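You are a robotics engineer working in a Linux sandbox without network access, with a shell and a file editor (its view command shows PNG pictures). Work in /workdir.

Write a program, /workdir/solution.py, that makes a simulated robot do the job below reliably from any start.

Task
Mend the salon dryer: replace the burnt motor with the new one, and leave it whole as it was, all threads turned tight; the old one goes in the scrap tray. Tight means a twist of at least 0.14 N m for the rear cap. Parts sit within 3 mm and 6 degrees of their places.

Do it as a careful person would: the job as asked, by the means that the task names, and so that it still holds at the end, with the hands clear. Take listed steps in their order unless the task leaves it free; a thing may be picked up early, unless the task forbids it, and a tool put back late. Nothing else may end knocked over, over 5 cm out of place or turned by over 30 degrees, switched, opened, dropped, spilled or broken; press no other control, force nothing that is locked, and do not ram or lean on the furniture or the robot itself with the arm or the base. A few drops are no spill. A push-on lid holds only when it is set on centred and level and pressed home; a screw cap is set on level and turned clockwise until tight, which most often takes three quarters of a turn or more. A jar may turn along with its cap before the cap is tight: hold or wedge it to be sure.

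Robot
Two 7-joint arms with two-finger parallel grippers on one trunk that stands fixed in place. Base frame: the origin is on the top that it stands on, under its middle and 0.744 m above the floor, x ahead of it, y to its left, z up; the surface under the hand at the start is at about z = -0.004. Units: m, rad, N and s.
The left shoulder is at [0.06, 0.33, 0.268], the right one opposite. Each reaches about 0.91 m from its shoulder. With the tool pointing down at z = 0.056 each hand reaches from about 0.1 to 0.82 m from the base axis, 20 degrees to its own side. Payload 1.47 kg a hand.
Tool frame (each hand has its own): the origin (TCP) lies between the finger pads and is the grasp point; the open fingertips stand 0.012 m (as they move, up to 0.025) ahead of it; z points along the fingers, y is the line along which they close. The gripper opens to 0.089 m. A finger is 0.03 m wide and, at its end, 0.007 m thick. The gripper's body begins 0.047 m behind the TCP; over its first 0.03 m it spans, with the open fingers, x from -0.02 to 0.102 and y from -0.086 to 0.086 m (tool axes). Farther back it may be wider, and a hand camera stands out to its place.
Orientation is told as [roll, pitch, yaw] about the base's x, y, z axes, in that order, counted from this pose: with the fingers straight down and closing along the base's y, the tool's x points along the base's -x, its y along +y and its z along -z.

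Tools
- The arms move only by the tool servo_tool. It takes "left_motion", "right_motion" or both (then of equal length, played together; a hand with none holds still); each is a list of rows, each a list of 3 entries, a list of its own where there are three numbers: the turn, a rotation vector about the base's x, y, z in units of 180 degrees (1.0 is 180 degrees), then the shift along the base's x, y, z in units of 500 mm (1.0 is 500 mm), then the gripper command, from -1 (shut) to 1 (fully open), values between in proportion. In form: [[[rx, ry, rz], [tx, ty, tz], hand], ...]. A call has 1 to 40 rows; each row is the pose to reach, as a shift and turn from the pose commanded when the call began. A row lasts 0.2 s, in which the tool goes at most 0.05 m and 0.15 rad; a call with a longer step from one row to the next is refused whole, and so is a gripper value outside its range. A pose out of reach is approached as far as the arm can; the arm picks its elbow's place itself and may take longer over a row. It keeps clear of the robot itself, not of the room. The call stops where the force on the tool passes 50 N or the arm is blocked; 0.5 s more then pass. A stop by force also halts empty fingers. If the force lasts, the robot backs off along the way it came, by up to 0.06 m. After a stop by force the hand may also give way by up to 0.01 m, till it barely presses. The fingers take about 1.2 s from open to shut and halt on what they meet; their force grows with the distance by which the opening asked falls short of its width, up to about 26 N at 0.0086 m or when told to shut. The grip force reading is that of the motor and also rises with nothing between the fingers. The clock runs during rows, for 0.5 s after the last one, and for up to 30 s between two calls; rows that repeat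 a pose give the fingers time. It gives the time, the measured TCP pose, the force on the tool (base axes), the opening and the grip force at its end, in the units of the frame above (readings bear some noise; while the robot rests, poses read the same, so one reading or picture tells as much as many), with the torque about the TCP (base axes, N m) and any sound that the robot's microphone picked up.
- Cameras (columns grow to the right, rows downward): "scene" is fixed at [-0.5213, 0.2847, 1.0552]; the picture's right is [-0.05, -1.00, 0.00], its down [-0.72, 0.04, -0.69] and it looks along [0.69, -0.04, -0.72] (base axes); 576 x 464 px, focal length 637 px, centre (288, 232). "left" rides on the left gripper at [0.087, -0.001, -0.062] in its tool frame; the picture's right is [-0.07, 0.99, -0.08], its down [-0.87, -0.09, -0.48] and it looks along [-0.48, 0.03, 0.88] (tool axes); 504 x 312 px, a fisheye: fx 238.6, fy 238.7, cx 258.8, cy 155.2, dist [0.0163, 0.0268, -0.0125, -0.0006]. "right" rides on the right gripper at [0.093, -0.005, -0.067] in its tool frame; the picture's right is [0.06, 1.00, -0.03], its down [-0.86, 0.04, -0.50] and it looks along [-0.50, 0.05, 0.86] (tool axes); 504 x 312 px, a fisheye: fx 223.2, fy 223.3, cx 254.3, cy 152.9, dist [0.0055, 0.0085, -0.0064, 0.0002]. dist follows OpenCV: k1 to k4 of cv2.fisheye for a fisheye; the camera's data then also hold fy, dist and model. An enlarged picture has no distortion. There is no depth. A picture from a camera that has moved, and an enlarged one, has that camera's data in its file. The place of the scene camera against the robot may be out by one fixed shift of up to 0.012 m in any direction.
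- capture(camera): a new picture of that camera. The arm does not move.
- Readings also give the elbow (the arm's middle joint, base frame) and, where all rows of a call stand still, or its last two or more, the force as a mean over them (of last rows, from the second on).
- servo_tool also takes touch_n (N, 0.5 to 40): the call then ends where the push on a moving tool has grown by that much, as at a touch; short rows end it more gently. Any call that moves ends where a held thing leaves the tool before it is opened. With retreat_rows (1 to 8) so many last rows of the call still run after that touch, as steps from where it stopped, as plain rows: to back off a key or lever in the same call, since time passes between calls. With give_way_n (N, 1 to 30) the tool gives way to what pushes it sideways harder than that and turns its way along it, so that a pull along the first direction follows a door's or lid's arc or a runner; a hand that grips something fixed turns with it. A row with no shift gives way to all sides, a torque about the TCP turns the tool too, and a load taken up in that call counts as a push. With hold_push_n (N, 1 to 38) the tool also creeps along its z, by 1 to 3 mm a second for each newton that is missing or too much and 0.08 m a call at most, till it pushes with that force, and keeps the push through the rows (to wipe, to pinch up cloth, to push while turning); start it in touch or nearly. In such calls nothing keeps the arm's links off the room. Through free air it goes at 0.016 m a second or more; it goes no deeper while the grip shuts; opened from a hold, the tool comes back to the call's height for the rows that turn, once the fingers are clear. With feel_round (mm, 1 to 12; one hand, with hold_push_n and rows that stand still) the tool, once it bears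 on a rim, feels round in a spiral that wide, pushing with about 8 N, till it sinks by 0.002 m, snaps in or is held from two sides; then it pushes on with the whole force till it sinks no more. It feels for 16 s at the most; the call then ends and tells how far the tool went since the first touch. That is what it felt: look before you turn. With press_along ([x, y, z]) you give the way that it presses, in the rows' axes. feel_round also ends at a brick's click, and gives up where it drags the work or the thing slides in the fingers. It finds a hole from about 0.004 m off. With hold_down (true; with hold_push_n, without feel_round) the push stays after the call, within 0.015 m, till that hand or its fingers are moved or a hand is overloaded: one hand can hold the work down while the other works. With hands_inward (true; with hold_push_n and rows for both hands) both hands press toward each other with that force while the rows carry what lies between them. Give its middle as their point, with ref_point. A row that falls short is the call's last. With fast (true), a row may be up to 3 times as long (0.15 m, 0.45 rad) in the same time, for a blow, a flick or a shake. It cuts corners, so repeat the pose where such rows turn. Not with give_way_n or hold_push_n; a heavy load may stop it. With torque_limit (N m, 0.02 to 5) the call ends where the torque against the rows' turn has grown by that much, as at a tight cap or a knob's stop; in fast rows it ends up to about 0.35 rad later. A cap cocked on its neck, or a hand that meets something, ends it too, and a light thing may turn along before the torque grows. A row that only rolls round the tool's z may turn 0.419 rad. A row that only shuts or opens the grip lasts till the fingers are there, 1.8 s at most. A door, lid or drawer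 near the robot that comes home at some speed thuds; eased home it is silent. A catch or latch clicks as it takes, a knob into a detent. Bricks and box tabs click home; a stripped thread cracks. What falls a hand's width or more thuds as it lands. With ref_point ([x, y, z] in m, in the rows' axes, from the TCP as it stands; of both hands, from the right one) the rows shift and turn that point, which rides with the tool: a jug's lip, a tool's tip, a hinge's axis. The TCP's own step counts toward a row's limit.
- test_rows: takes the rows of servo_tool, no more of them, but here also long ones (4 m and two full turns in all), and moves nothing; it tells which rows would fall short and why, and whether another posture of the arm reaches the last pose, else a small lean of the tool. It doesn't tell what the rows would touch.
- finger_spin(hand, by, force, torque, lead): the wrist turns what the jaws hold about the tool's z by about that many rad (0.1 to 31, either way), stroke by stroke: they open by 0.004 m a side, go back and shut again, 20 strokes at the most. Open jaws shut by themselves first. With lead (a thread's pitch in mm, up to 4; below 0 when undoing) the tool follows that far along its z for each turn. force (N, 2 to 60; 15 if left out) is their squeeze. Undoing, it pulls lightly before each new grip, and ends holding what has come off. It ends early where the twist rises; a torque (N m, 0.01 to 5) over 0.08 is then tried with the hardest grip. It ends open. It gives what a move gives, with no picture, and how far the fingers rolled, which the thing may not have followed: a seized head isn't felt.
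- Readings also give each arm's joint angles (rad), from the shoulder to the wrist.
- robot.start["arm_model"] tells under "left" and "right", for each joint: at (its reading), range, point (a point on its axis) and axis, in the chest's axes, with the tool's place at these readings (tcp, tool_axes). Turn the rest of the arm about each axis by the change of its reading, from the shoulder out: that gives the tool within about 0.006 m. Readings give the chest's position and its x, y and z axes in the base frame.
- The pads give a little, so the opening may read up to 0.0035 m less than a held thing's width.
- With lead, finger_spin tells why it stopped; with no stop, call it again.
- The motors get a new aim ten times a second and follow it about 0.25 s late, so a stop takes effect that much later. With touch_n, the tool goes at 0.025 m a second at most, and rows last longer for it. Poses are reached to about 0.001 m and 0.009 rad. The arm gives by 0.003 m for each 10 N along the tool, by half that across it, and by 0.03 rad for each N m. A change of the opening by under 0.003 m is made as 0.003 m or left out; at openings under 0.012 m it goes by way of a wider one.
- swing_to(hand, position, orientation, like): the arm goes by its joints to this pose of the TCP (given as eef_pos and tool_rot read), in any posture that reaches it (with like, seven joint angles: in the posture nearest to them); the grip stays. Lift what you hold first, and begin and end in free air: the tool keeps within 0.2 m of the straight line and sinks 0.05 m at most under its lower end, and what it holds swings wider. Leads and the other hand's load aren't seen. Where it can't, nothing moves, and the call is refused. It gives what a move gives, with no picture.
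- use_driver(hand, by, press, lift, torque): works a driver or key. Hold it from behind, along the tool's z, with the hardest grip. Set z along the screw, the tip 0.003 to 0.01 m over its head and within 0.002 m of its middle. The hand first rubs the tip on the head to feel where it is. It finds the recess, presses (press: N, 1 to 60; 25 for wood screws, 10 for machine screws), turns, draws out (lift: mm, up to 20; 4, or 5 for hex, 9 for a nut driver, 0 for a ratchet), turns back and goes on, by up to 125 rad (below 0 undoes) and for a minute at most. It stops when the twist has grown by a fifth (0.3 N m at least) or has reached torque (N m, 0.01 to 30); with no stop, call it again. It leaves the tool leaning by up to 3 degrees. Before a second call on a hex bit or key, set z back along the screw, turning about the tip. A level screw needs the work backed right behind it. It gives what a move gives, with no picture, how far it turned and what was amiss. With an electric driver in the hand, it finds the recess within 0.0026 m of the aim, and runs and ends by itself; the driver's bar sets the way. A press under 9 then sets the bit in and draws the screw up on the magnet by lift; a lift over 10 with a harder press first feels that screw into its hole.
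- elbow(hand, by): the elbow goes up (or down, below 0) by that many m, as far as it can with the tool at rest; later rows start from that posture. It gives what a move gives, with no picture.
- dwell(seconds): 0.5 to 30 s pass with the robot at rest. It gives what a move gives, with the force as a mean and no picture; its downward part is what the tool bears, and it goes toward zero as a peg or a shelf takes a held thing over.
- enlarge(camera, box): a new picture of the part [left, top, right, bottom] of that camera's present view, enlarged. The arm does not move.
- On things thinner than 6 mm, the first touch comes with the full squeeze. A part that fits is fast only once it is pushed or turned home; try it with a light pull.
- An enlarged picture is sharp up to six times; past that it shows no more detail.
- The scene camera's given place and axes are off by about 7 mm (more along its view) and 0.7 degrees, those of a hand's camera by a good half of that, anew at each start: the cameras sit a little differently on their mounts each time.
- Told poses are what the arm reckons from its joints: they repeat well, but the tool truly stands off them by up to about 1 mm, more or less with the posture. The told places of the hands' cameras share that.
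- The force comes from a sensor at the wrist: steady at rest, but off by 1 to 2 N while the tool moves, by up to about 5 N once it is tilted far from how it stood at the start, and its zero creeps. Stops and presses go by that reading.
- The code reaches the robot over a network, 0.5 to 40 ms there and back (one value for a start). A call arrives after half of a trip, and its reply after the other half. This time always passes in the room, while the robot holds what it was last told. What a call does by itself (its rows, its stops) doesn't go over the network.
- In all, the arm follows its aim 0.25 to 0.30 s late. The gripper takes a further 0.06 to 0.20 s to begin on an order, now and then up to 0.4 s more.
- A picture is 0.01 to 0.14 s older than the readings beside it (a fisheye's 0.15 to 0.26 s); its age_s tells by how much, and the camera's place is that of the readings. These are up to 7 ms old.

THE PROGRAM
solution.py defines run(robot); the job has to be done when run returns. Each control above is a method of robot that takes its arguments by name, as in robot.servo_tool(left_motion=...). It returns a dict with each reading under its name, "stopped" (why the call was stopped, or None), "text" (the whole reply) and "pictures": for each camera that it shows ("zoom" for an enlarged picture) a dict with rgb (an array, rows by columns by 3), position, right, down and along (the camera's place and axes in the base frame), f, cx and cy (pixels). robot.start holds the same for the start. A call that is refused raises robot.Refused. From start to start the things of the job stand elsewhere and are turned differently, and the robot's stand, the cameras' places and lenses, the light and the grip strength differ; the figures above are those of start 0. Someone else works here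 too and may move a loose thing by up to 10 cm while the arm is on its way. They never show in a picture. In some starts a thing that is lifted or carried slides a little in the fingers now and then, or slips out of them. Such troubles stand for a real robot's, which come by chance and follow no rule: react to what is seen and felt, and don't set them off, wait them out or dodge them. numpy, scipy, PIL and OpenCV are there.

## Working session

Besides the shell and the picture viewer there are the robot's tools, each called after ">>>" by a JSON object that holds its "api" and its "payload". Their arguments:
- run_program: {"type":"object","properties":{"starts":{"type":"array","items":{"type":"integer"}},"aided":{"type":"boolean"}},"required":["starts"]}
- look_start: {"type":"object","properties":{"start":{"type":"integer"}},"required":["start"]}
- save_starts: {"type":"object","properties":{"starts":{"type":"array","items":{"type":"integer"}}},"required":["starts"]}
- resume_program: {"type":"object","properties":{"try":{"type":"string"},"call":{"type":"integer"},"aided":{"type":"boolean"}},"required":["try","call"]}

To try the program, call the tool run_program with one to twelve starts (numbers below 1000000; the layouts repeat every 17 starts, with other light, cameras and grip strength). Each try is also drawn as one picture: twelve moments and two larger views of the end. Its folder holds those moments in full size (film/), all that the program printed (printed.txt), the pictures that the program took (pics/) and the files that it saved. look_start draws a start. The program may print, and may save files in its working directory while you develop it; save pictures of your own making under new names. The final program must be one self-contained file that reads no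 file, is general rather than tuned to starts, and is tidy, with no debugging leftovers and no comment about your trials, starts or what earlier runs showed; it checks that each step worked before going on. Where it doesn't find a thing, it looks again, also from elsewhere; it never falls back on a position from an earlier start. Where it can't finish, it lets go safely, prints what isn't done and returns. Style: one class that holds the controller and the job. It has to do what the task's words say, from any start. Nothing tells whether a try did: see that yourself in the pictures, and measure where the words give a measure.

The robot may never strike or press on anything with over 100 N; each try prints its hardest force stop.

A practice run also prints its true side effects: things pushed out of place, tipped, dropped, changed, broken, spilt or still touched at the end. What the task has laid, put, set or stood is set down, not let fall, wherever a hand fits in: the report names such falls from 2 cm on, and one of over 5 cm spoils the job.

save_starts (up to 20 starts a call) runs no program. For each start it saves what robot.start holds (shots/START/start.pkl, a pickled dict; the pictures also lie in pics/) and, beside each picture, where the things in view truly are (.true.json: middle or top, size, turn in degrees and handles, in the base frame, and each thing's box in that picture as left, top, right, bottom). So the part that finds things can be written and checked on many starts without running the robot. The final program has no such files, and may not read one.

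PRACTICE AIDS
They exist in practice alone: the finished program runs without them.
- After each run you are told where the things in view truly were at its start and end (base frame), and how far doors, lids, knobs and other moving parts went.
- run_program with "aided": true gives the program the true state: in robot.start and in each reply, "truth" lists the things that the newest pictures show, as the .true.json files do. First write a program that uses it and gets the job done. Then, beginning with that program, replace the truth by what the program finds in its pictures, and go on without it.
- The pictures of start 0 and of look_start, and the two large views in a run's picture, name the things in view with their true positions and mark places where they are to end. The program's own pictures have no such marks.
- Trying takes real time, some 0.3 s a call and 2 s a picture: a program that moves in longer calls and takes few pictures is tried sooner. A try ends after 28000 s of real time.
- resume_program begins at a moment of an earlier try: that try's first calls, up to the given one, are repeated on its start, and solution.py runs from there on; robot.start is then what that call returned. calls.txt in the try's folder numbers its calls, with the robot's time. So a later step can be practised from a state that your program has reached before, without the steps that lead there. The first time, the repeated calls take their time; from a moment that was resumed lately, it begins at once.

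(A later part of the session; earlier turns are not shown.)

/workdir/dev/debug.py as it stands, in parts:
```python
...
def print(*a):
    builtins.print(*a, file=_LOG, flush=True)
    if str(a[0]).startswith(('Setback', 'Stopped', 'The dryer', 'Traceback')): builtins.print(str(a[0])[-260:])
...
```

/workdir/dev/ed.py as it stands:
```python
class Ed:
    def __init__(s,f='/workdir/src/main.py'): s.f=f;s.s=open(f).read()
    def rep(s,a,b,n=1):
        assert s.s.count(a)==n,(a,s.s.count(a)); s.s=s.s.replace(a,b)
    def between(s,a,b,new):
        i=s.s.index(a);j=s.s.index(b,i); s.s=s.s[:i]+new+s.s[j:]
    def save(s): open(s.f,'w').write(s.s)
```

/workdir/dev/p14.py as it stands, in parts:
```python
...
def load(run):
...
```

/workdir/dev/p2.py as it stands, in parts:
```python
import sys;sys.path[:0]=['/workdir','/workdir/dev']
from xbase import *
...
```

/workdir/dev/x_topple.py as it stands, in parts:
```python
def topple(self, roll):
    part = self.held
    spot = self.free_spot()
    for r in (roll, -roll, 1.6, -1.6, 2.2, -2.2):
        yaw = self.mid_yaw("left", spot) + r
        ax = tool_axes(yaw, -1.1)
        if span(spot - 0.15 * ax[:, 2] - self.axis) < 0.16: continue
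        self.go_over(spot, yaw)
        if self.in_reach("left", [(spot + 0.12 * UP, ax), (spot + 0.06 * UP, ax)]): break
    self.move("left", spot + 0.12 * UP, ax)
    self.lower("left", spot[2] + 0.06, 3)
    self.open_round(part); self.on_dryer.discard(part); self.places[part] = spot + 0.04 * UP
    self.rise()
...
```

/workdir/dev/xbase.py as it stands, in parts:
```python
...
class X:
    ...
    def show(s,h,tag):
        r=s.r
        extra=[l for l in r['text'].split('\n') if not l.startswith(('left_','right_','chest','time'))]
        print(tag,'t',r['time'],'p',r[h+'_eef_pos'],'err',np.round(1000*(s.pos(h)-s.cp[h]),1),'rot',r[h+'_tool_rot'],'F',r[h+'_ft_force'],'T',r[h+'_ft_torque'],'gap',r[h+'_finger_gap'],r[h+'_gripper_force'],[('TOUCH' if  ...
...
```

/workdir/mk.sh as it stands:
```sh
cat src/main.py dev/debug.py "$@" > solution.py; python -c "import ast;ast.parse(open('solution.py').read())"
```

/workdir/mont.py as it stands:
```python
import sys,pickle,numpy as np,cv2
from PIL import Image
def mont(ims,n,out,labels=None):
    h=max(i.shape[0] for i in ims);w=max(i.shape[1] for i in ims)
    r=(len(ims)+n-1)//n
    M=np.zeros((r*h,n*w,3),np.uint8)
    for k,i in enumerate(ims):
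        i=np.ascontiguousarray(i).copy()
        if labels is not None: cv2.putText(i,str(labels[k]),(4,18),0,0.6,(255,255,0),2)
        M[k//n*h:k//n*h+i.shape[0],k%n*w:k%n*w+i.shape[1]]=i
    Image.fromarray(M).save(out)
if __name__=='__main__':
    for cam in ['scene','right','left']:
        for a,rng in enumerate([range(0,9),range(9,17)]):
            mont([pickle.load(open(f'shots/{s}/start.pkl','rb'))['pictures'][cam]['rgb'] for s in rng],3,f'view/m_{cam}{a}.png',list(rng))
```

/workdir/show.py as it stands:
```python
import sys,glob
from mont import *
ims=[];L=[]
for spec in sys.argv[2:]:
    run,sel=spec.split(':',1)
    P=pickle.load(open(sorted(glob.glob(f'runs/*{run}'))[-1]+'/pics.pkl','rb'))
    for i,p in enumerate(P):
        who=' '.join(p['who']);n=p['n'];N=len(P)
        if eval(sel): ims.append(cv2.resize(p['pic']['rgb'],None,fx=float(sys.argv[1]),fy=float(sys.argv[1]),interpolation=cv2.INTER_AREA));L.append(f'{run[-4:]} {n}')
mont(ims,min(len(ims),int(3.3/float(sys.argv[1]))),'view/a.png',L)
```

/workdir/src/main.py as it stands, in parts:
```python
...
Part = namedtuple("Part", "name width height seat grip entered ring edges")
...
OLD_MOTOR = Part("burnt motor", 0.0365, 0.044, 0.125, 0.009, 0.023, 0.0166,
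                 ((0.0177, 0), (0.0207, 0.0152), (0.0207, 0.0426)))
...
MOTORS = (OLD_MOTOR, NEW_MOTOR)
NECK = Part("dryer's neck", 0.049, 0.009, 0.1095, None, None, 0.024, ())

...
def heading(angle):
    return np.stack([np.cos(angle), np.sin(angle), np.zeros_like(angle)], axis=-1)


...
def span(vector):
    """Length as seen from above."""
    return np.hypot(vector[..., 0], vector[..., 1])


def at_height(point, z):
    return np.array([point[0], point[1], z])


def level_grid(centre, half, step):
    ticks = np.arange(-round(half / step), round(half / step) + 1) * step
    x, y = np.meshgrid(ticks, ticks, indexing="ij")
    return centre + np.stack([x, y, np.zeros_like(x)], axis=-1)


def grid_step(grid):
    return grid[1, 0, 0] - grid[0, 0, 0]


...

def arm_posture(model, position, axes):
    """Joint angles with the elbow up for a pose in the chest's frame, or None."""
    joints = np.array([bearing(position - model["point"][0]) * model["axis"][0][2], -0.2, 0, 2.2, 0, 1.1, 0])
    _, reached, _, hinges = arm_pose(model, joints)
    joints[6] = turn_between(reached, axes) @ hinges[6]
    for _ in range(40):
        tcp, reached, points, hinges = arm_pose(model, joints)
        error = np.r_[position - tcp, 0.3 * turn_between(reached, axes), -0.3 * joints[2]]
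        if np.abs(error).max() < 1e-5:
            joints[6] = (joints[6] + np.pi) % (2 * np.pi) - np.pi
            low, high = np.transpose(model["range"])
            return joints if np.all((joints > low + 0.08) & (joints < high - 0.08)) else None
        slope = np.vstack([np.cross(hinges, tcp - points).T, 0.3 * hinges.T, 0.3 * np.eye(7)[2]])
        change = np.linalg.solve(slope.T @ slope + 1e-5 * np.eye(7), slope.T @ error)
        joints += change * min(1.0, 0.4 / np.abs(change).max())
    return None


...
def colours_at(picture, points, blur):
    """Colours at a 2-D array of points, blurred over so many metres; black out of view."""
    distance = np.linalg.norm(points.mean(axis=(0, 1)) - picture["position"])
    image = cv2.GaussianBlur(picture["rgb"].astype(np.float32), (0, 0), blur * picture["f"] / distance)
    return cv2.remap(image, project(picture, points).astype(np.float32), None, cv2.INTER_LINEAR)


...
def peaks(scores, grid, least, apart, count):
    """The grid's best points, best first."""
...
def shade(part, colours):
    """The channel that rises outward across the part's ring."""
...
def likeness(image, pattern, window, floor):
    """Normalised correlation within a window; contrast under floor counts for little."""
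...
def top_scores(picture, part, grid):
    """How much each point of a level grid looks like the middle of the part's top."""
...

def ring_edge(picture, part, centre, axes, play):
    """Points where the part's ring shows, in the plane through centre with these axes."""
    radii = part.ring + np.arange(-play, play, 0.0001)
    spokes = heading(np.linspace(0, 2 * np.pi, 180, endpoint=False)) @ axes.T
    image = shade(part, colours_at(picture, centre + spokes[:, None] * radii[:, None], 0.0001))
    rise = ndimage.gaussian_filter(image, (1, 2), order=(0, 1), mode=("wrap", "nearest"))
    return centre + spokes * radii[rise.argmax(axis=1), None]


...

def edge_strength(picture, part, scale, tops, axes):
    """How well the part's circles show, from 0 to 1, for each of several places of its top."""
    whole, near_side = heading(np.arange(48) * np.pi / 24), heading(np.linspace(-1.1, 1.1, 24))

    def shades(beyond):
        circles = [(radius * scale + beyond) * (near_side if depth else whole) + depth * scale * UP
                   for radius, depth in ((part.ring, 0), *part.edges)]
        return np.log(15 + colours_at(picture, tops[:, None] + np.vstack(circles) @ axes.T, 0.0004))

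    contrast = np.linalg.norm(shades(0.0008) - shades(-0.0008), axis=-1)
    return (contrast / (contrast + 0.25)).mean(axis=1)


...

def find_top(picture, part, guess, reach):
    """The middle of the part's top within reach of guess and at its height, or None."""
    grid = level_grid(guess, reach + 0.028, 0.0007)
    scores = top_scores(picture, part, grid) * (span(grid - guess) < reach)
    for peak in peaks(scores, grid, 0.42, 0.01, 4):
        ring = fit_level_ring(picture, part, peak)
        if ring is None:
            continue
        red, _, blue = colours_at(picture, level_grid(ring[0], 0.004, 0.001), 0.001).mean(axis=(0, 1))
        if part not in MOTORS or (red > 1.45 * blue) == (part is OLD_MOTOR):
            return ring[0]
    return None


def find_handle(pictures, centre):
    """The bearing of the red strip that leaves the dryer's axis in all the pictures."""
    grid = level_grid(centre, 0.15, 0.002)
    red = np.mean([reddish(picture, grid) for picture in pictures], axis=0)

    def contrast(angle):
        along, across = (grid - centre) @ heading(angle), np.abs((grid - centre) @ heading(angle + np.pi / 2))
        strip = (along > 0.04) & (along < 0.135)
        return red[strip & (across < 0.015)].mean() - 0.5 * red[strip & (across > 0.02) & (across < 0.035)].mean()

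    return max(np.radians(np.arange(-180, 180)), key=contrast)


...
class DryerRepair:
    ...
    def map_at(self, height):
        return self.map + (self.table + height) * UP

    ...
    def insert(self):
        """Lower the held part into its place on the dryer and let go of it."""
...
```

>>> {"api": "run_program", "payload": {"starts": [2,3,8,10,15,12], "aided": true}}

```text
start 2: the program ran to its end; ended at 361 s after 220 calls; force stops 0; side effects: none; picture: runs/032_start2/film.png
truly, at the start (base frame, m): new motor middle [0.233, 0.208, 0.02], turned -109.0 degrees; lint filter middle [0.322, 0.18, 0.12], turned -94.0 degrees; rear cap middle [0.322, 0.18, 0.118], turned -94.0 degrees; scrap top [0.24, 0.345, 0.001], turned -43.0 degrees; salon dryer middle [0.317, 0.099, 0.055], turned -94.0 degrees; leaflet middle [0.56, 0.102, 0.133], turned -102.0 degrees; scrap tray middle [0.24, 0.345, 0.011], turned -43.0 degrees
truly, at the end (base frame, m): new motor middle [0.254, 0.514, 0.02], turned -170.0 degrees; lint filter middle [0.375, 0.409, 0.008], turned -128.0 degrees; rear cap middle [0.379, 0.309, 0.016], turned -100.0 degrees; burnt motor middle [0.481, 0.454, 0.02], turned -87.0 degrees; scrap top [0.24, 0.345, 0.001], turned -43.0 degrees; scrap tray middle [0.24, 0.345, 0.011], turned -43.0 degrees; salon dryer middle [0.318, 0.099, 0.055], turned -93.0 degrees
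The dryer
The dryer

start 3: the program ran to its end; ended at 381 s after 237 calls; force stops 0; side effects: none; picture: runs/032_start3/film.png
truly, at the start (base frame, m): new motor middle [0.226, 0.195, 0.014], turned 29.0 degrees; lint filter middle [0.356, 0.145, 0.109], turned -128.0 degrees; rear cap middle [0.356, 0.145, 0.108], turned -10.0 degrees; scrap top [0.274, 0.311, -0.003], turned -120.0 degrees; leaflet middle [0.514, -0.002, 0.131], turned -139.0 degrees; salon dryer middle [0.309, 0.085, 0.048], turned -128.0 degrees; scrap tray middle [0.274, 0.311, 0.005], turned -120.0 degrees
truly, at the end (base frame, m): new motor middle [0.494, 0.402, 0.014], turned -171.0 degrees; lint filter middle [0.532, 0.248, 0.003], turned 167.0 degrees; rear cap middle [0.431, 0.252, 0.01], turned -11.0 degrees; burnt motor middle [0.445, 0.3, 0.014], turned 114.0 degrees; scrap top [0.274, 0.311, -0.003], turned -120.0 degrees; scrap tray middle [0.274, 0.311, 0.005], turned -120.0 degrees; salon dryer middle [0.309, 0.085, 0.048], turned -128.0 degrees; leaflet middle [0.517, -0.006, 0.131], turned -140.0 degrees
The dryer
The dryer

start 8: the program ran to its end; ended at 381 s after 244 calls; force stops 0; side effects: none; picture: runs/032_start8/film.png
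truly, at the start (base frame, m): new motor middle [0.197, 0.164, 0.017], turned -65.0 degrees; lint filter middle [0.314, 0.082, 0.111], turned -133.0 degrees; rear cap middle [0.314, 0.082, 0.11], turned -133.0 degrees; scrap top [0.389, 0.249, 0.0], turned -116.0 degrees; leaflet middle [0.541, -0.043, 0.133], turned -124.0 degrees; salon dryer middle [0.262, 0.027, 0.051], turned -133.0 degrees; scrap tray middle [0.389, 0.249, 0.009], turned -116.0 degrees
truly, at the end (base frame, m): new motor middle [0.484, 0.417, 0.017], turned 163.0 degrees; lint filter middle [0.3, 0.372, 0.006], turned -166.0 degrees; rear cap middle [0.53, 0.264, 0.013], turned -130.0 degrees; burnt motor middle [0.424, 0.446, 0.017], turned -78.0 degrees; scrap top [0.389, 0.249, 0.0], turned -116.0 degrees; scrap tray middle [0.389, 0.249, 0.009], turned -116.0 degrees
The dryer
The dryer

start 10: the program ran to its end; ended at 406 s after 255 calls; force stops 0; side effects: none; picture: runs/032_start10/film.png
truly, at the start (base frame, m): new motor middle [0.218, 0.034, 0.013], turned 138.0 degrees; lint filter middle [0.336, 0.213, 0.111], turned -86.0 degrees; rear cap middle [0.336, 0.213, 0.11], turned 54.0 degrees; scrap top [0.266, 0.431, -0.005], turned -87.0 degrees; salon dryer middle [0.342, 0.134, 0.048], turned -86.0 degrees; leaflet middle [0.557, 0.277, 0.134], turned -97.0 degrees; scrap tray middle [0.266, 0.431, 0.004], turned -87.0 degrees
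truly, at the end (base frame, m): new motor middle [0.091, 0.554, 0.013], turned -5.0 degrees; lint filter middle [0.394, 0.5, 0.002], turned -151.0 degrees; rear cap middle [0.367, 0.34, 0.009], turned 1.0 degrees; burnt motor middle [0.311, 0.628, 0.013], turned -64.0 degrees; scrap top [0.266, 0.431, -0.005], turned -87.0 degrees; scrap tray middle [0.266, 0.431, 0.004], turned -87.0 degrees
Setback: stopped in row 5 (left hand): the held thing left the tool; the commanded pose is now the measured one
Setback: stopped in row 5 (left hand): the held thing left the tool; the commanded pose is now the measured one
The dryer
The dryer

start 15: the program ran to its end; ended at 369 s after 244 calls; force stops 0; side effects: none; picture: runs/032_start15/film.png
truly, at the start (base frame, m): new motor middle [0.104, 0.1, 0.016], turned 33.0 degrees; lint filter middle [0.325, 0.114, 0.11], turned -139.0 degrees; rear cap middle [0.325, 0.114, 0.109], turned -11.0 degrees; scrap top [0.345, 0.294, -0.001], turned -83.0 degrees; salon dryer middle [0.268, 0.065, 0.05], turned -139.0 degrees; leaflet middle [0.476, -0.095, 0.123], turned -145.0 degrees; scrap tray middle [0.345, 0.294, 0.008], turned -83.0 degrees
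truly, at the end (base frame, m): new motor middle [0.35, 0.437, 0.015], turned -145.0 degrees; lint filter middle [0.492, 0.26, 0.005], turned -159.0 degrees; rear cap middle [0.451, 0.168, 0.012], turned -26.0 degrees; burnt motor middle [0.489, 0.397, 0.016], turned -103.0 degrees; scrap top [0.345, 0.294, -0.001], turned -83.0 degrees; scrap tray middle [0.345, 0.294, 0.008], turned -83.0 degrees; salon dryer middle [0.268, 0.065, 0.05], turned -139.0 degrees
The dryer
The dryer

start 12: the program ran to its end; ended at 359 s after 220 calls; force stops 0; side effects: none; picture: runs/032_start12/film.png
truly, at the start (base frame, m): new motor middle [0.277, 0.29, 0.017], turned -131.0 degrees; lint filter middle [0.364, 0.139, 0.111], turned -130.0 degrees; rear cap middle [0.364, 0.139, 0.109], turned -130.0 degrees; scrap top [0.476, 0.294, 0.0], turned -130.0 degrees; leaflet middle [0.553, -0.046, 0.137], turned -131.0 degrees; salon dryer middle [0.315, 0.081, 0.05], turned -130.0 degrees; scrap tray middle [0.476, 0.294, 0.008], turned -130.0 degrees
truly, at the end (base frame, m): new motor middle [0.553, 0.425, 0.016], turned 41.0 degrees; lint filter middle [0.424, 0.428, 0.006], turned -170.0 degrees; rear cap middle [0.355, 0.352, 0.013], turned -126.0 degrees; burnt motor middle [0.271, 0.479, 0.017], turned -77.0 degrees; scrap top [0.476, 0.294, 0.0], turned -130.0 degrees; scrap tray middle [0.476, 0.294, 0.008], turned -130.0 degrees; salon dryer middle [0.315, 0.081, 0.05], turned -130.0 degrees
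The dryer
The dryer
```

```bash
cd /workdir && grep -h "^The dryer" runs/032_*/log.txt; python show.py 0.4 "032_start2:i>=N-8" "032_start3:i>=N-8" "032_start10:i>=N-8" "032_start15:i>=N-17 and i<N-8 and p['args']"; python - <<'EOF'
import pickle
P=pickle.load(open('/workdir/runs/032_start2/pics.pkl','rb'));print(P[-1]['T']['new motor'])
EOF
```

```text
The dryer TRUE [0.311, 0.628, 0.013] top 0.035 tilt 0 yaw -64.0
The dryer TRUE [0.091, 0.554, 0.013] top 0.035 tilt 0 yaw -5.0
The dryer TRUE [0.271, 0.479, 0.017] top 0.038 tilt 0 yaw -77.0
The dryer TRUE [0.553, 0.425, 0.016] top 0.043 tilt 90 yaw 41.0
The dryer TRUE [0.489, 0.397, 0.016] top 0.037 tilt 0 yaw -103.0
The dryer TRUE [0.35, 0.437, 0.015] top 0.04 tilt 90 yaw -145.0
The dryer TRUE [0.481, 0.454, 0.02] top 0.042 tilt 0 yaw -87.0
The dryer TRUE [0.254, 0.514, 0.02] top 0.042 tilt 0 yaw -170.0
The dryer TRUE [0.445, 0.3, 0.014] top 0.036 tilt 0 yaw 114.0
The dryer TRUE [0.494, 0.402, 0.014] top 0.036 tilt 0 yaw -171.0
The dryer TRUE [0.424, 0.446, 0.017] top 0.038 tilt 0 yaw -78.0
The dryer TRUE [0.484, 0.417, 0.017] top 0.038 tilt 0 yaw 163.0
{'name': 'new motor', 'centre': [0.254, 0.514, 0.02], 'size': [0.042, 0.042, 0.045], 'yaw': -170.0, 'tilt': 0, 'foot_top_z': [-0.003, 0.042]}
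```

View /workdir/view/a.png

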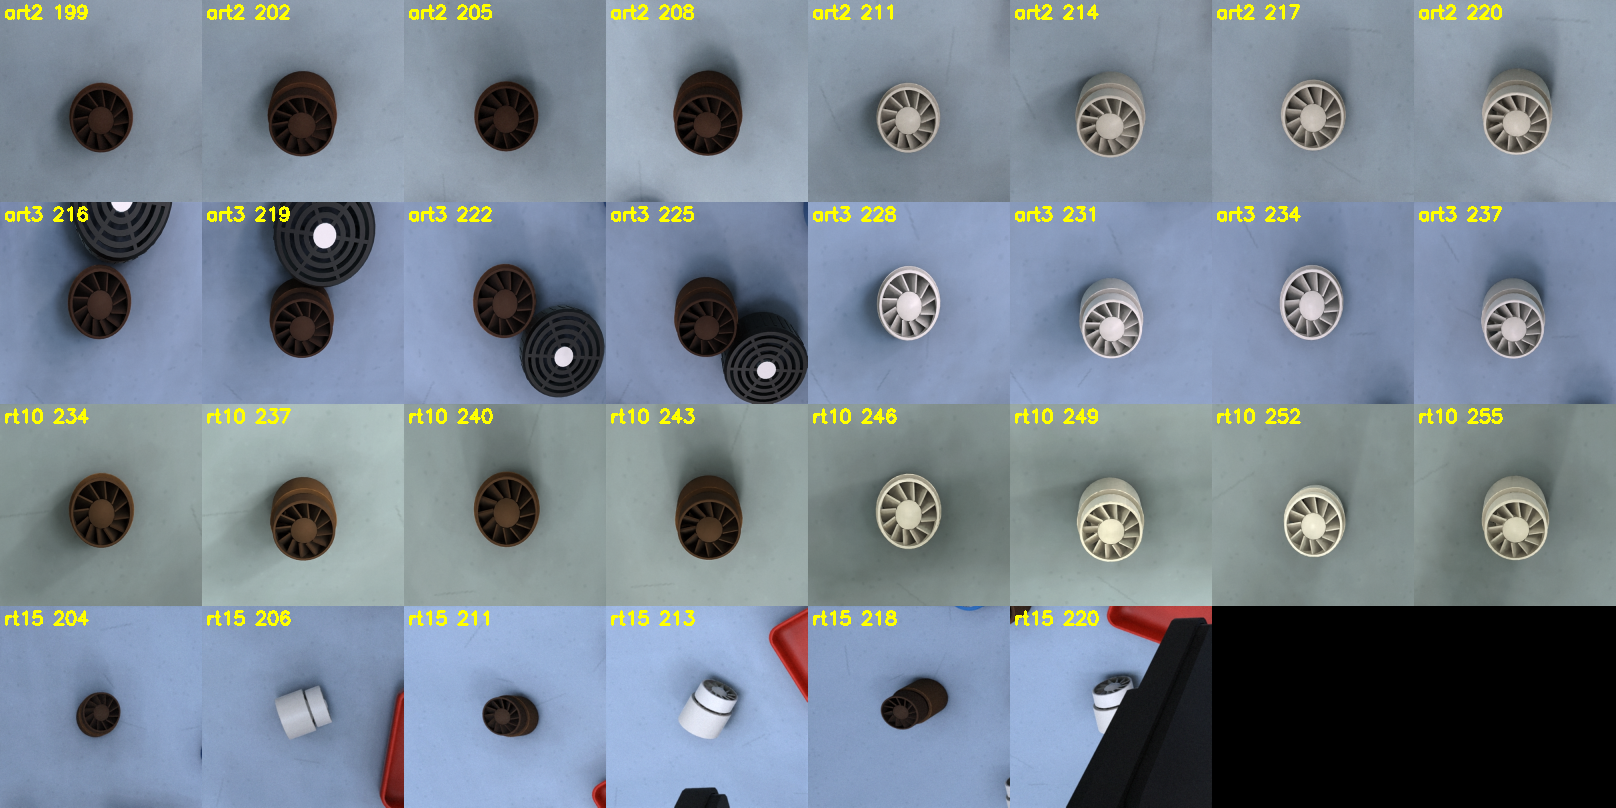

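```bash
cd /workdir && sed -i 's/tool_axes(yaw, -1.1)/tool_axes(yaw, -1.42)/; s/0.06 \* UP, ax)\])/0.05 * UP, ax)])/; s/spot\[2\] + 0.06, 3/spot[2] + 0.05, 3/' dev/x_topple.py && sed -i 's/print(.The dryer., _truth/print("LYING", _truth/' dev/x_topple.py && sh mk.sh dev/x_topple.py
```

```text
(no output)
```

>>> {"api": "run_program", "payload": {"starts": [2,102,8,10,5,11], "aided": true}}

```text
start 2: the program ran to its end; ended at 363 s after 219 calls; force stops 0; side effects: none; picture: runs/033_start2/film.png
truly, at the start (base frame, m): new motor middle [0.233, 0.208, 0.02], turned -109.0 degrees; lint filter middle [0.322, 0.18, 0.12], turned -94.0 degrees; rear cap middle [0.322, 0.18, 0.118], turned -94.0 degrees; scrap top [0.24, 0.345, 0.001], turned -43.0 degrees; salon dryer middle [0.317, 0.099, 0.055], turned -94.0 degrees; leaflet middle [0.56, 0.102, 0.133], turned -102.0 degrees; scrap tray middle [0.24, 0.345, 0.011], turned -43.0 degrees
truly, at the end (base frame, m): new motor middle [0.295, 0.478, 0.018], turned -130.0 degrees; lint filter middle [0.376, 0.409, 0.008], turned -128.0 degrees; rear cap middle [0.38, 0.309, 0.016], turned -100.0 degrees; burnt motor middle [0.487, 0.392, 0.018], turned -158.0 degrees; scrap top [0.24, 0.345, 0.001], turned -43.0 degrees; scrap tray middle [0.24, 0.345, 0.011], turned -43.0 degrees; salon dryer middle [0.318, 0.099, 0.055], turned -93.0 degrees

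start 102: the program ran to its end; ended at 367 s after 219 calls; force stops 0; side effects: none; picture: runs/033_start102/film.png
truly, at the start (base frame, m): new motor middle [0.321, 0.059, 0.018], turned -73.0 degrees; lint filter middle [0.247, 0.111, 0.117], turned -133.0 degrees; rear cap middle [0.247, 0.111, 0.116], turned -46.0 degrees; scrap top [0.234, 0.308, 0.0], turned -78.0 degrees; leaflet middle [0.498, 0.008, 0.139], turned -133.0 degrees; salon dryer middle [0.192, 0.053, 0.054], turned -133.0 degrees; scrap tray middle [0.234, 0.308, 0.009], turned -78.0 degrees
truly, at the end (base frame, m): new motor middle [0.358, 0.399, 0.017], turned 38.0 degrees; lint filter middle [0.388, 0.292, 0.006], turned -172.0 degrees; rear cap middle [0.348, 0.2, 0.014], turned -42.0 degrees; burnt motor middle [0.495, 0.304, 0.017], turned 158.0 degrees; scrap top [0.234, 0.308, 0.0], turned -78.0 degrees; scrap tray middle [0.234, 0.308, 0.009], turned -78.0 degrees; salon dryer middle [0.192, 0.053, 0.054], turned -133.0 degrees; leaflet middle [0.498, 0.008, 0.139], turned -133.0 degrees

start 8: the program ran to its end; ended at 429 s after 272 calls; force stops 0; side effects: none; picture: runs/033_start8/film.png
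truly, at the start (base frame, m): new motor middle [0.197, 0.164, 0.017], turned -65.0 degrees; lint filter middle [0.314, 0.082, 0.111], turned -133.0 degrees; rear cap middle [0.314, 0.082, 0.11], turned -133.0 degrees; scrap top [0.389, 0.249, 0.0], turned -116.0 degrees; leaflet middle [0.541, -0.043, 0.133], turned -124.0 degrees; salon dryer middle [0.262, 0.027, 0.051], turned -133.0 degrees; scrap tray middle [0.389, 0.249, 0.009], turned -116.0 degrees
truly, at the end (base frame, m): new motor middle [0.343, 0.463, 0.016], turned -131.0 degrees; lint filter middle [0.3, 0.373, 0.006], turned -166.0 degrees; rear cap middle [0.532, 0.264, 0.013], turned -132.0 degrees; burnt motor middle [0.467, 0.412, 0.016], turned -171.0 degrees; scrap top [0.389, 0.249, 0.0], turned -116.0 degrees; scrap tray middle [0.389, 0.249, 0.009], turned -116.0 degrees; salon dryer middle [0.262, 0.028, 0.051], turned -134.0 degrees
Setback: stopped in row 11 (left hand): the arm was blocked; the commanded pose is now the measured one

start 10: the program ran to its end; ended at 369 s after 221 calls; force stops 0; side effects: none; picture: runs/033_start10/film.png
truly, at the start (base frame, m): new motor middle [0.218, 0.034, 0.013], turned 138.0 degrees; lint filter middle [0.336, 0.213, 0.111], turned -86.0 degrees; rear cap middle [0.336, 0.213, 0.11], turned 54.0 degrees; scrap top [0.266, 0.431, -0.005], turned -87.0 degrees; salon dryer middle [0.342, 0.134, 0.048], turned -86.0 degrees; leaflet middle [0.557, 0.277, 0.134], turned -97.0 degrees; scrap tray middle [0.266, 0.431, 0.004], turned -87.0 degrees
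truly, at the end (base frame, m): new motor middle [0.128, 0.549, 0.012], turned 99.0 degrees; lint filter middle [0.391, 0.504, 0.002], turned -150.0 degrees; rear cap middle [0.367, 0.34, 0.009], turned 6.0 degrees; burnt motor middle [0.298, 0.64, 0.013], turned -43.0 degrees; scrap top [0.266, 0.431, -0.005], turned -87.0 degrees; scrap tray middle [0.266, 0.431, 0.004], turned -87.0 degrees

start 5: the program ran to its end; ended at 414 s after 331 calls; force stops 0; side effects: none; picture: runs/033_start5/film.png
truly, at the start (base frame, m): new motor middle [0.076, 0.135, 0.017], turned -68.0 degrees; lint filter middle [0.292, 0.141, 0.117], turned -130.0 degrees; rear cap middle [0.292, 0.141, 0.116], turned -12.0 degrees; scrap top [0.272, 0.315, -0.001], turned -123.0 degrees; leaflet middle [0.474, 0.039, 0.133], turned -143.0 degrees; salon dryer middle [0.24, 0.08, 0.053], turned -130.0 degrees; scrap tray middle [0.272, 0.315, 0.008], turned -123.0 degrees
truly, at the end (base frame, m): new motor middle [0.386, 0.43, 0.016], turned 35.0 degrees; lint filter middle [0.428, 0.321, 0.006], turned -164.0 degrees; rear cap middle [0.395, 0.224, 0.013], turned -22.0 degrees; burnt motor middle [0.54, 0.318, 0.016], turned 160.0 degrees; scrap top [0.272, 0.315, -0.001], turned -123.0 degrees; salon dryer middle [0.24, 0.08, 0.053], turned -131.0 degrees
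Setback: stopped in row 20 (left hand): the held thing left the tool; the commanded pose is now the measured one
ar) if top is None else top
            ~~~~~~~~~~~~~~~~^^^^^^^^^^^^
  File "solution.py", line 600, in search_part
    raise Stuck(f"the {part.name} is not to be seen standing on the table")
RuntimeError: the new motor is not to be seen standing on the table

start 11: the program ran to its end; ended at 365 s after 218 calls; force stops 0; side effects: none; picture: runs/033_start11/film.png
truly, at the start (base frame, m): new motor middle [0.383, 0.164, 0.021], turned -89.0 degrees; lint filter middle [0.323, 0.078, 0.121], turned -141.0 degrees; rear cap middle [0.323, 0.078, 0.121], turned 27.0 degrees; scrap top [0.335, 0.241, 0.002], turned -141.0 degrees; leaflet middle [0.571, -0.074, 0.142], turned -140.0 degrees; salon dryer middle [0.26, 0.027, 0.056], turned -141.0 degrees; scrap tray middle [0.335, 0.241, 0.011], turned -141.0 degrees
truly, at the end (base frame, m): new motor middle [0.251, 0.427, 0.021], turned 107.0 degrees; lint filter middle [0.48, 0.215, 0.009], turned 140.0 degrees; rear cap middle [0.463, 0.116, 0.017], turned 10.0 degrees; burnt motor middle [0.462, 0.294, 0.019], turned 28.0 degrees; scrap top [0.335, 0.241, 0.002], turned -141.0 degrees; scrap tray middle [0.335, 0.241, 0.011], turned -141.0 degrees; salon dryer middle [0.26, 0.028, 0.057], turned -142.0 degrees
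```

```bash
cd /workdir && grep "^LYING" runs/033_*/log.txt | cut -c9-; python show.py 0.4 "033_start2:i>=N-8" "033_start102:i>=N-8" "033_start8:i>=N-8" "033_start10:i>=N-8"
```

```text
_start10/log.txt:LYING TRUE [0.298, 0.64, 0.013] top 0.035 tilt 0 yaw -43.0
_start10/log.txt:LYING TRUE [0.128, 0.549, 0.012] top 0.036 tilt 90 yaw 99.0
_start102/log.txt:LYING TRUE [0.495, 0.304, 0.017] top 0.044 tilt 90 yaw 158.0
_start102/log.txt:LYING TRUE [0.358, 0.399, 0.017] top 0.039 tilt 90 yaw 38.0
_start11/log.txt:LYING TRUE [0.462, 0.294, 0.019] top 0.044 tilt 90 yaw 28.0
_start11/log.txt:LYING TRUE [0.251, 0.427, 0.021] top 0.043 tilt 0 yaw 107.0
_start2/log.txt:LYING TRUE [0.487, 0.392, 0.018] top 0.046 tilt 90 yaw -158.0
_start2/log.txt:LYING TRUE [0.295, 0.478, 0.018] top 0.046 tilt 90 yaw -130.0
_start8/log.txt:LYING TRUE [0.467, 0.412, 0.016] top 0.042 tilt 90 yaw -171.0
_start8/log.txt:LYING TRUE [0.343, 0.463, 0.016] top 0.042 tilt 90 yaw -131.0
```

View /workdir/view/a.png

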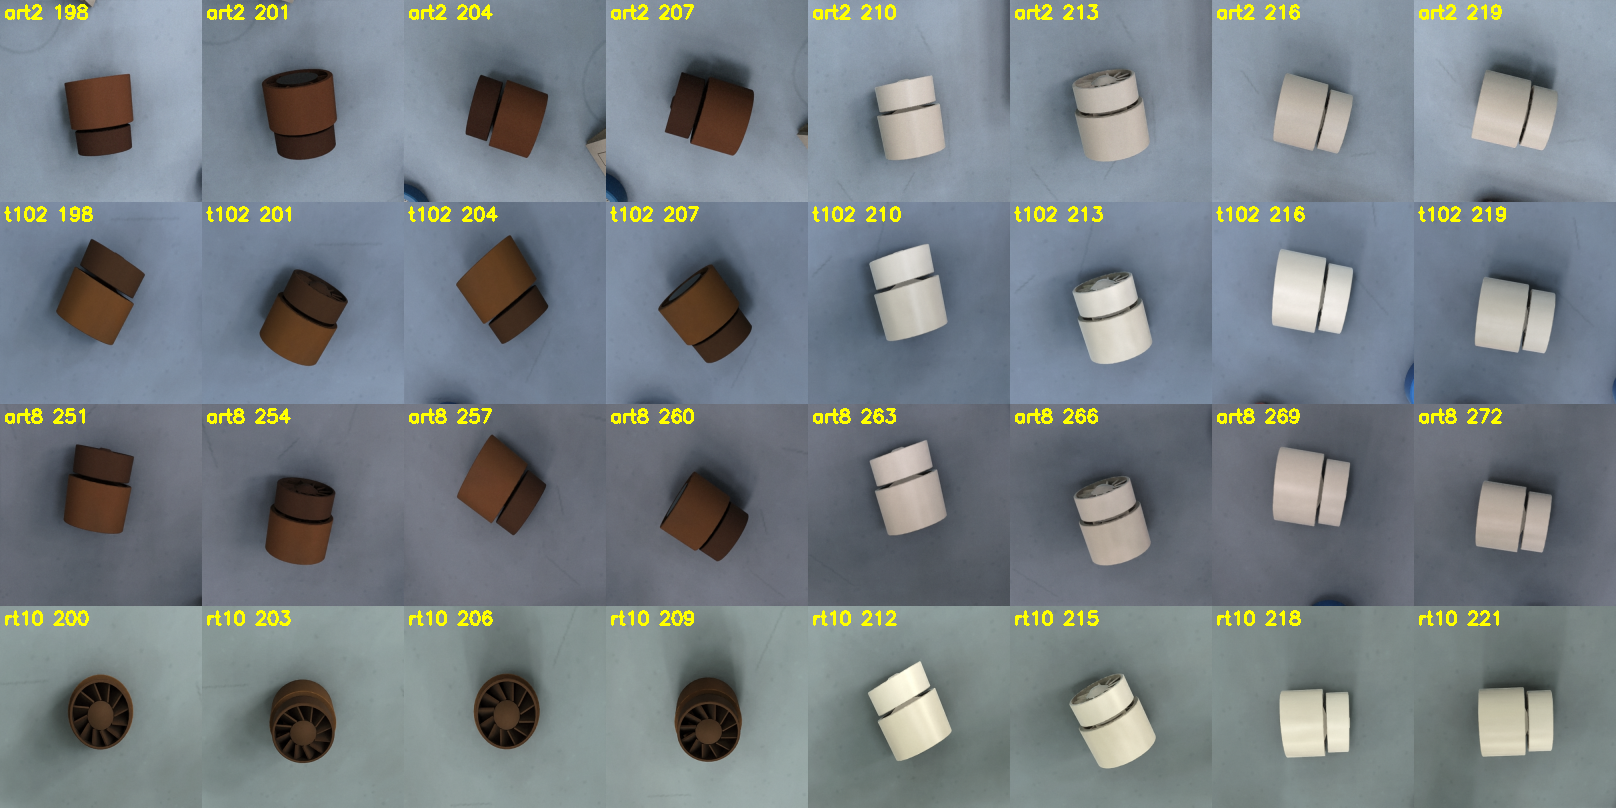

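```bash
cd /workdir && cp src/main.py src/v3.py && cat > /tmp/e5.py <<'EOF'
import sys; sys.path.insert(0,'/workdir/dev')
from ed import Ed
e=Ed()
e.between('def find_top(','def find_handle(','''def other_motor(picture, part, point):
    """Tells whether the part is a motor and the colour at the point is that of the other one."""
    red, _, blue = colours_at(picture, level_grid(point, 0.004, 0.001), 0.001).mean(axis=(0, 1))
    return part in MOTORS and (red > 1.45 * blue) != (part is OLD_MOTOR)


def find_top(picture, part, guess, reach):
    """The middle of the part's top within reach of guess and at its height, or None."""
    grid = level_grid(guess, reach + 0.028, 0.0007)
    scores = top_scores(picture, part, grid) * (span(grid - guess) < reach)
    for peak in peaks(scores, grid, 0.42, 0.01, 4):
        top = fit_ring(picture, part, peak)
        if top is not None and not other_motor(picture, part, top):
            return top
    return None


def lying_scores(picture, grid, scale, bearings):
    """How much each point of a level grid looks like the middle of a lying motor's can,
    seen from above, for each bearing of its fan."""
    step = grid_step(grid)
    slope = np.linalg.norm(np.gradient(np.log(colours_at(picture, grid, step / 2) + 15), axis=(0, 1)), axis=(0, 3))
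    offsets, scores = level_grid(0.0, 0.044, step) / scale, []
    for angle in bearings:
        along, across = offsets @ heading(angle), np.abs(offsets @ heading(angle + np.pi / 2))
        outside = np.minimum(np.maximum(np.abs(along) - CAN.height / 2, across - CAN.width / 2),
                             np.maximum(np.abs(along - 0.0228) - 0.0067, across - 0.0177))
        scores.append(likeness(slope / (slope + 0.15), np.exp(-(outside / step / 1.5) ** 2), outside < 0.006, 0.05))
    return np.array(scores)


def find_lying(picture, motor, guess, scale):
    """The middle of a lying motor's can near guess, and the bearing of its fan; or None."""
    grid, bearings = level_grid(guess, 0.08, 0.001), np.radians(np.arange(0, 360, 3))
    scores = lying_scores(picture, grid, scale, bearings) * (span(grid - guess) < 0.04)
    way, row, column = np.unravel_index(scores.argmax(), scores.shape)
    if scores.max() < 0.6 or other_motor(picture, motor, grid[row, column]):
        return None
    return grid[row, column], bearings[way]


''')
e.between('def ring_edge(','def edge_strength(','''def fit_ring(picture, part, centre):
    """The middle of the part's ring near centre and at its height; None if it doesn't show."""
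    spokes = heading(np.linspace(0, 2 * np.pi, 180, endpoint=False))
    for play in (0.004, 0.0025):
        radii = part.ring + np.arange(-play, play, 0.0001)
        image = shade(part, colours_at(picture, centre + spokes[:, None] * radii[:, None], 0.0001))
        rise = ndimage.gaussian_filter(image, (1, 2), order=(0, 1), mode=("wrap", "nearest"))
        edge = centre + spokes * radii[rise.argmax(axis=1), None]
        fit = least_squares(lambda circle, points: span(points - circle) - circle[2], args=(edge,),
                            x0=[*centre[:2], np.median(span(edge - centre))], loss="cauchy", f_scale=play / 12)
        centre = at_height(fit.x, centre[2])
    shows = np.mean(np.abs(fit.fun) < 0.0004) >= 0.6 and abs(fit.x[2] - part.ring) < 0.0022
    return centre if shows else None


''')
e.rep('''NECK = Part(''','''CAN = Part("motor's can", 0.0415, 0.028, None, 0.012, None, None, ())
NECK = Part(''')
e.save()
EOF
python /tmp/e5.py; cat > dev/p17.py <<'EOF'
import sys;sys.path.insert(0,'dev')
from p14 import *
for run in sorted(sum([glob.glob(g) for g in sys.argv[1:]],[])):
    s,P=load(run);out=[];out2=[];s.table=P[-1]['table'];sc=P[-1]['scale']
    for i,p in enumerate(P):
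        for m in MOTORS:
            if m.name not in p['T']: continue
            T=p['T'][m.name];c=np.array(T['centre'])
            if c[2]>0.05: continue
            if not p['args'] and p['pose'][0][2]>0.4 and T['tilt']>80:
                fine = level_grid(s.map_at(0.021).mean(axis=(0, 1)), 0.56, 0.002);t0=time.time()
                like=lying_scores(p['pic'],fine,sc,np.arange(24)*np.pi/12).max(axis=0)
                like=ndimage.maximum_filter(like,3)[::2,::2]
                cs=peaks(like*s.bench*(span(s.map-[0.06,0.33,0])<0.7),s.map,0.2,0.05,30);k=[j for j,g in enumerate(cs) if span(g-c)<0.03]
                out.append(f"{m.name[0]}{k[0] if k else '-'}({like[span(s.map-c)<0.03].max():.2f})")
            if p['args'] and span(p['args'][0]-c)<0.03 and span(p['pic']['position']-c)<0.1:
                grid, bearings = level_grid(at_height(c,s.table+0.021), 0.08, 0.001), np.radians(np.arange(0, 360, 3))
                S=lying_scores(p['pic'],grid,sc,bearings)*(span(grid-c)<0.04);w,r,k=np.unravel_index(S.argmax(),S.shape)
                out2.append(f"{m.name[0]}t{T['tilt']} {S.max():.2f}/{S[(w+60)%120].max():.2f} b{w*3} e{span(grid[r,k]+0.008*heading(bearings[w])-c)*1000:.1f}")
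    print(run[5:],' '.join(out),'\n    ','|'.join(out2))
EOF
python dev/p17.py 'runs/033*' runs/031_start102 'runs/032_start1[25]'
```

```text
031_start102 b12(0.43) b6(0.45) b0(0.53) b10(0.42) b0(0.54) b0(0.53) b1(0.51) b12(0.43) b0(0.53) b-(0.40) b2(0.50) b29(0.39) b1(0.49) 
     nt0 0.30/0.24 b318 e17.6|nt0 0.30/0.26 b318 e16.2
032_start12 n0(0.70) n0(0.64) n0(0.63) 
     nt0 0.21/0.19 b270 e22.8|nt0 0.33/0.26 b90 e26.9|bt0 0.23/0.19 b228 e46.0|bt0 0.24/0.21 b60 e25.1|bt0 0.26/0.23 b243 e44.3|bt0 0.25/0.23 b48 e3.8|nt90 0.61/0.48 b312 e1.7|nt90 0.51/0.40 b312 e4.4|nt90 0.64/0.51 b312 e1.7|nt90 0.54/0.42 b309 e1.1
032_start15 n0(0.67) n0(0.52) n-(0.39) 
     bt0 0.23/0.19 b216 e26.2|nt0 0.20/0.17 b270 e26.0|nt0 0.34/0.28 b90 e22.4|bt0 0.23/0.19 b216 e26.2|nt90 0.69/0.45 b306 e2.3|bt0 0.27/0.20 b201 e47.8|bt0 0.24/0.22 b198 e41.6|bt0 0.23/0.22 b36 e43.3|bt0 0.25/0.23 b120 e44.3|nt90 0.68/0.50 b306 e0.9|nt90 0.53/0.39 b306 e3.8|nt90 0.74/0.49 b306 e0.8|nt90 0.67/0.52 b306 e1.6
033_start10 n0(0.57) n9(0.42) n0(0.57) 
     nt0 0.21/0.16 b243 e27.4|nt0 0.35/0.29 b195 e26.4|bt0 0.22/0.15 b48 e36.5|bt0 0.24/0.20 b240 e45.9|bt0 0.28/0.22 b258 e30.8|bt0 0.26/0.20 b258 e3.4|nt90 0.66/0.56 b9 e1.1|nt90 0.55/0.45 b9 e6.1|nt90 0.68/0.54 b9 e1.1|nt90 0.63/0.50 b9 e0.8
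033_start102 b0(0.66) b1(0.67) n0(0.68) b0(0.64) n1(0.59) b0(0.53) n-(0.36) 
     nt0 0.25/0.18 b138 e44.4|nt0 0.36/0.30 b102 e29.4|nt90 0.72/0.52 b309 e1.2|bt90 0.64/0.51 b249 e1.9|bt90 0.56/0.46 b246 e6.0|bt90 0.68/0.48 b246 e0.7|bt90 0.59/0.51 b249 e3.1|nt90 0.63/0.53 b309 e0.8|nt90 0.52/0.44 b309 e5.6|nt90 0.67/0.53 b309 e1.2|nt90 0.56/0.46 b306 e1.4
033_start11 b0(0.75) b0(0.63) b0(0.71) b0(0.57) 
     nt0 0.32/0.29 b219 e40.2|nt0 0.30/0.19 b132 e41.8|nt0 0.32/0.29 b216 e42.4|bt90 0.65/0.49 b117 e1.1|bt90 0.60/0.51 b120 e4.4|bt90 0.74/0.58 b117 e0.9|bt90 0.61/0.49 b117 e1.9|nt0 0.22/0.21 b123 e44.6|nt0 0.22/0.18 b303 e46.1|nt0 0.22/0.19 b141 e43.4|nt0 0.22/0.18 b333 e43.8
033_start2 b0(0.66) b0(0.67) n1(0.64) b0(0.65) n1(0.48) b0(0.57) n-(0.33) 
     nt0 0.26/0.19 b81 e25.3|nt0 0.38/0.26 b288 e27.4|bt90 0.62/0.51 b111 e2.5|bt90 0.65/0.50 b111 e1.5|bt90 0.55/0.43 b114 e5.5|bt90 0.65/0.51 b111 e0.5|bt90 0.55/0.46 b114 e2.7|nt90 0.59/0.45 b321 e2.7|nt90 0.48/0.34 b318 e7.6|nt90 0.62/0.49 b318 e0.6|nt90 0.51/0.39 b318 e1.7
033_start5 b0(0.61) b0(0.70) n1(0.68) b0(0.61) n1(0.54) b2(0.46) n13(0.39) b0(0.75) n1(0.62) b0(0.55) n1(0.55) b0(0.55) n1(0.47) b7(0.42) n4(0.44) 
     nt0 0.20/0.18 b270 e1.0|nt0 0.33/0.27 b18 e30.7|nt90 0.51/0.45 b303 e3.5|nt90 0.77/0.55 b306 e1.6|bt90 0.75/0.53 b249 e2.2
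033_start8 b0(0.78) b0(0.55) b0(0.73) n1(0.67) b0(0.59) n1(0.53) b3(0.46) n-(0.29) 
     bt90 0.80/0.56 b273 e0.6|nt0 0.20/0.18 b324 e26.4|nt0 0.33/0.30 b270 e41.0|nt0 0.21/0.18 b351 e28.3|nt0 0.37/0.31 b105 e29.5|bt90 0.80/0.55 b279 e0.8|nt90 0.65/0.50 b318 e3.5|bt90 0.62/0.49 b279 e2.2|bt90 0.56/0.45 b279 e5.2|bt90 0.69/0.51 b279 e0.8|bt90 0.58/0.47 b279 e2.6|nt90 0.65/0.54 b318 e1.2|nt90 0.54/0.47 b318 e5.5|nt90 0.66/0.56 b318 e1.1|nt90 0.57/0.47 b318 e2.5
```

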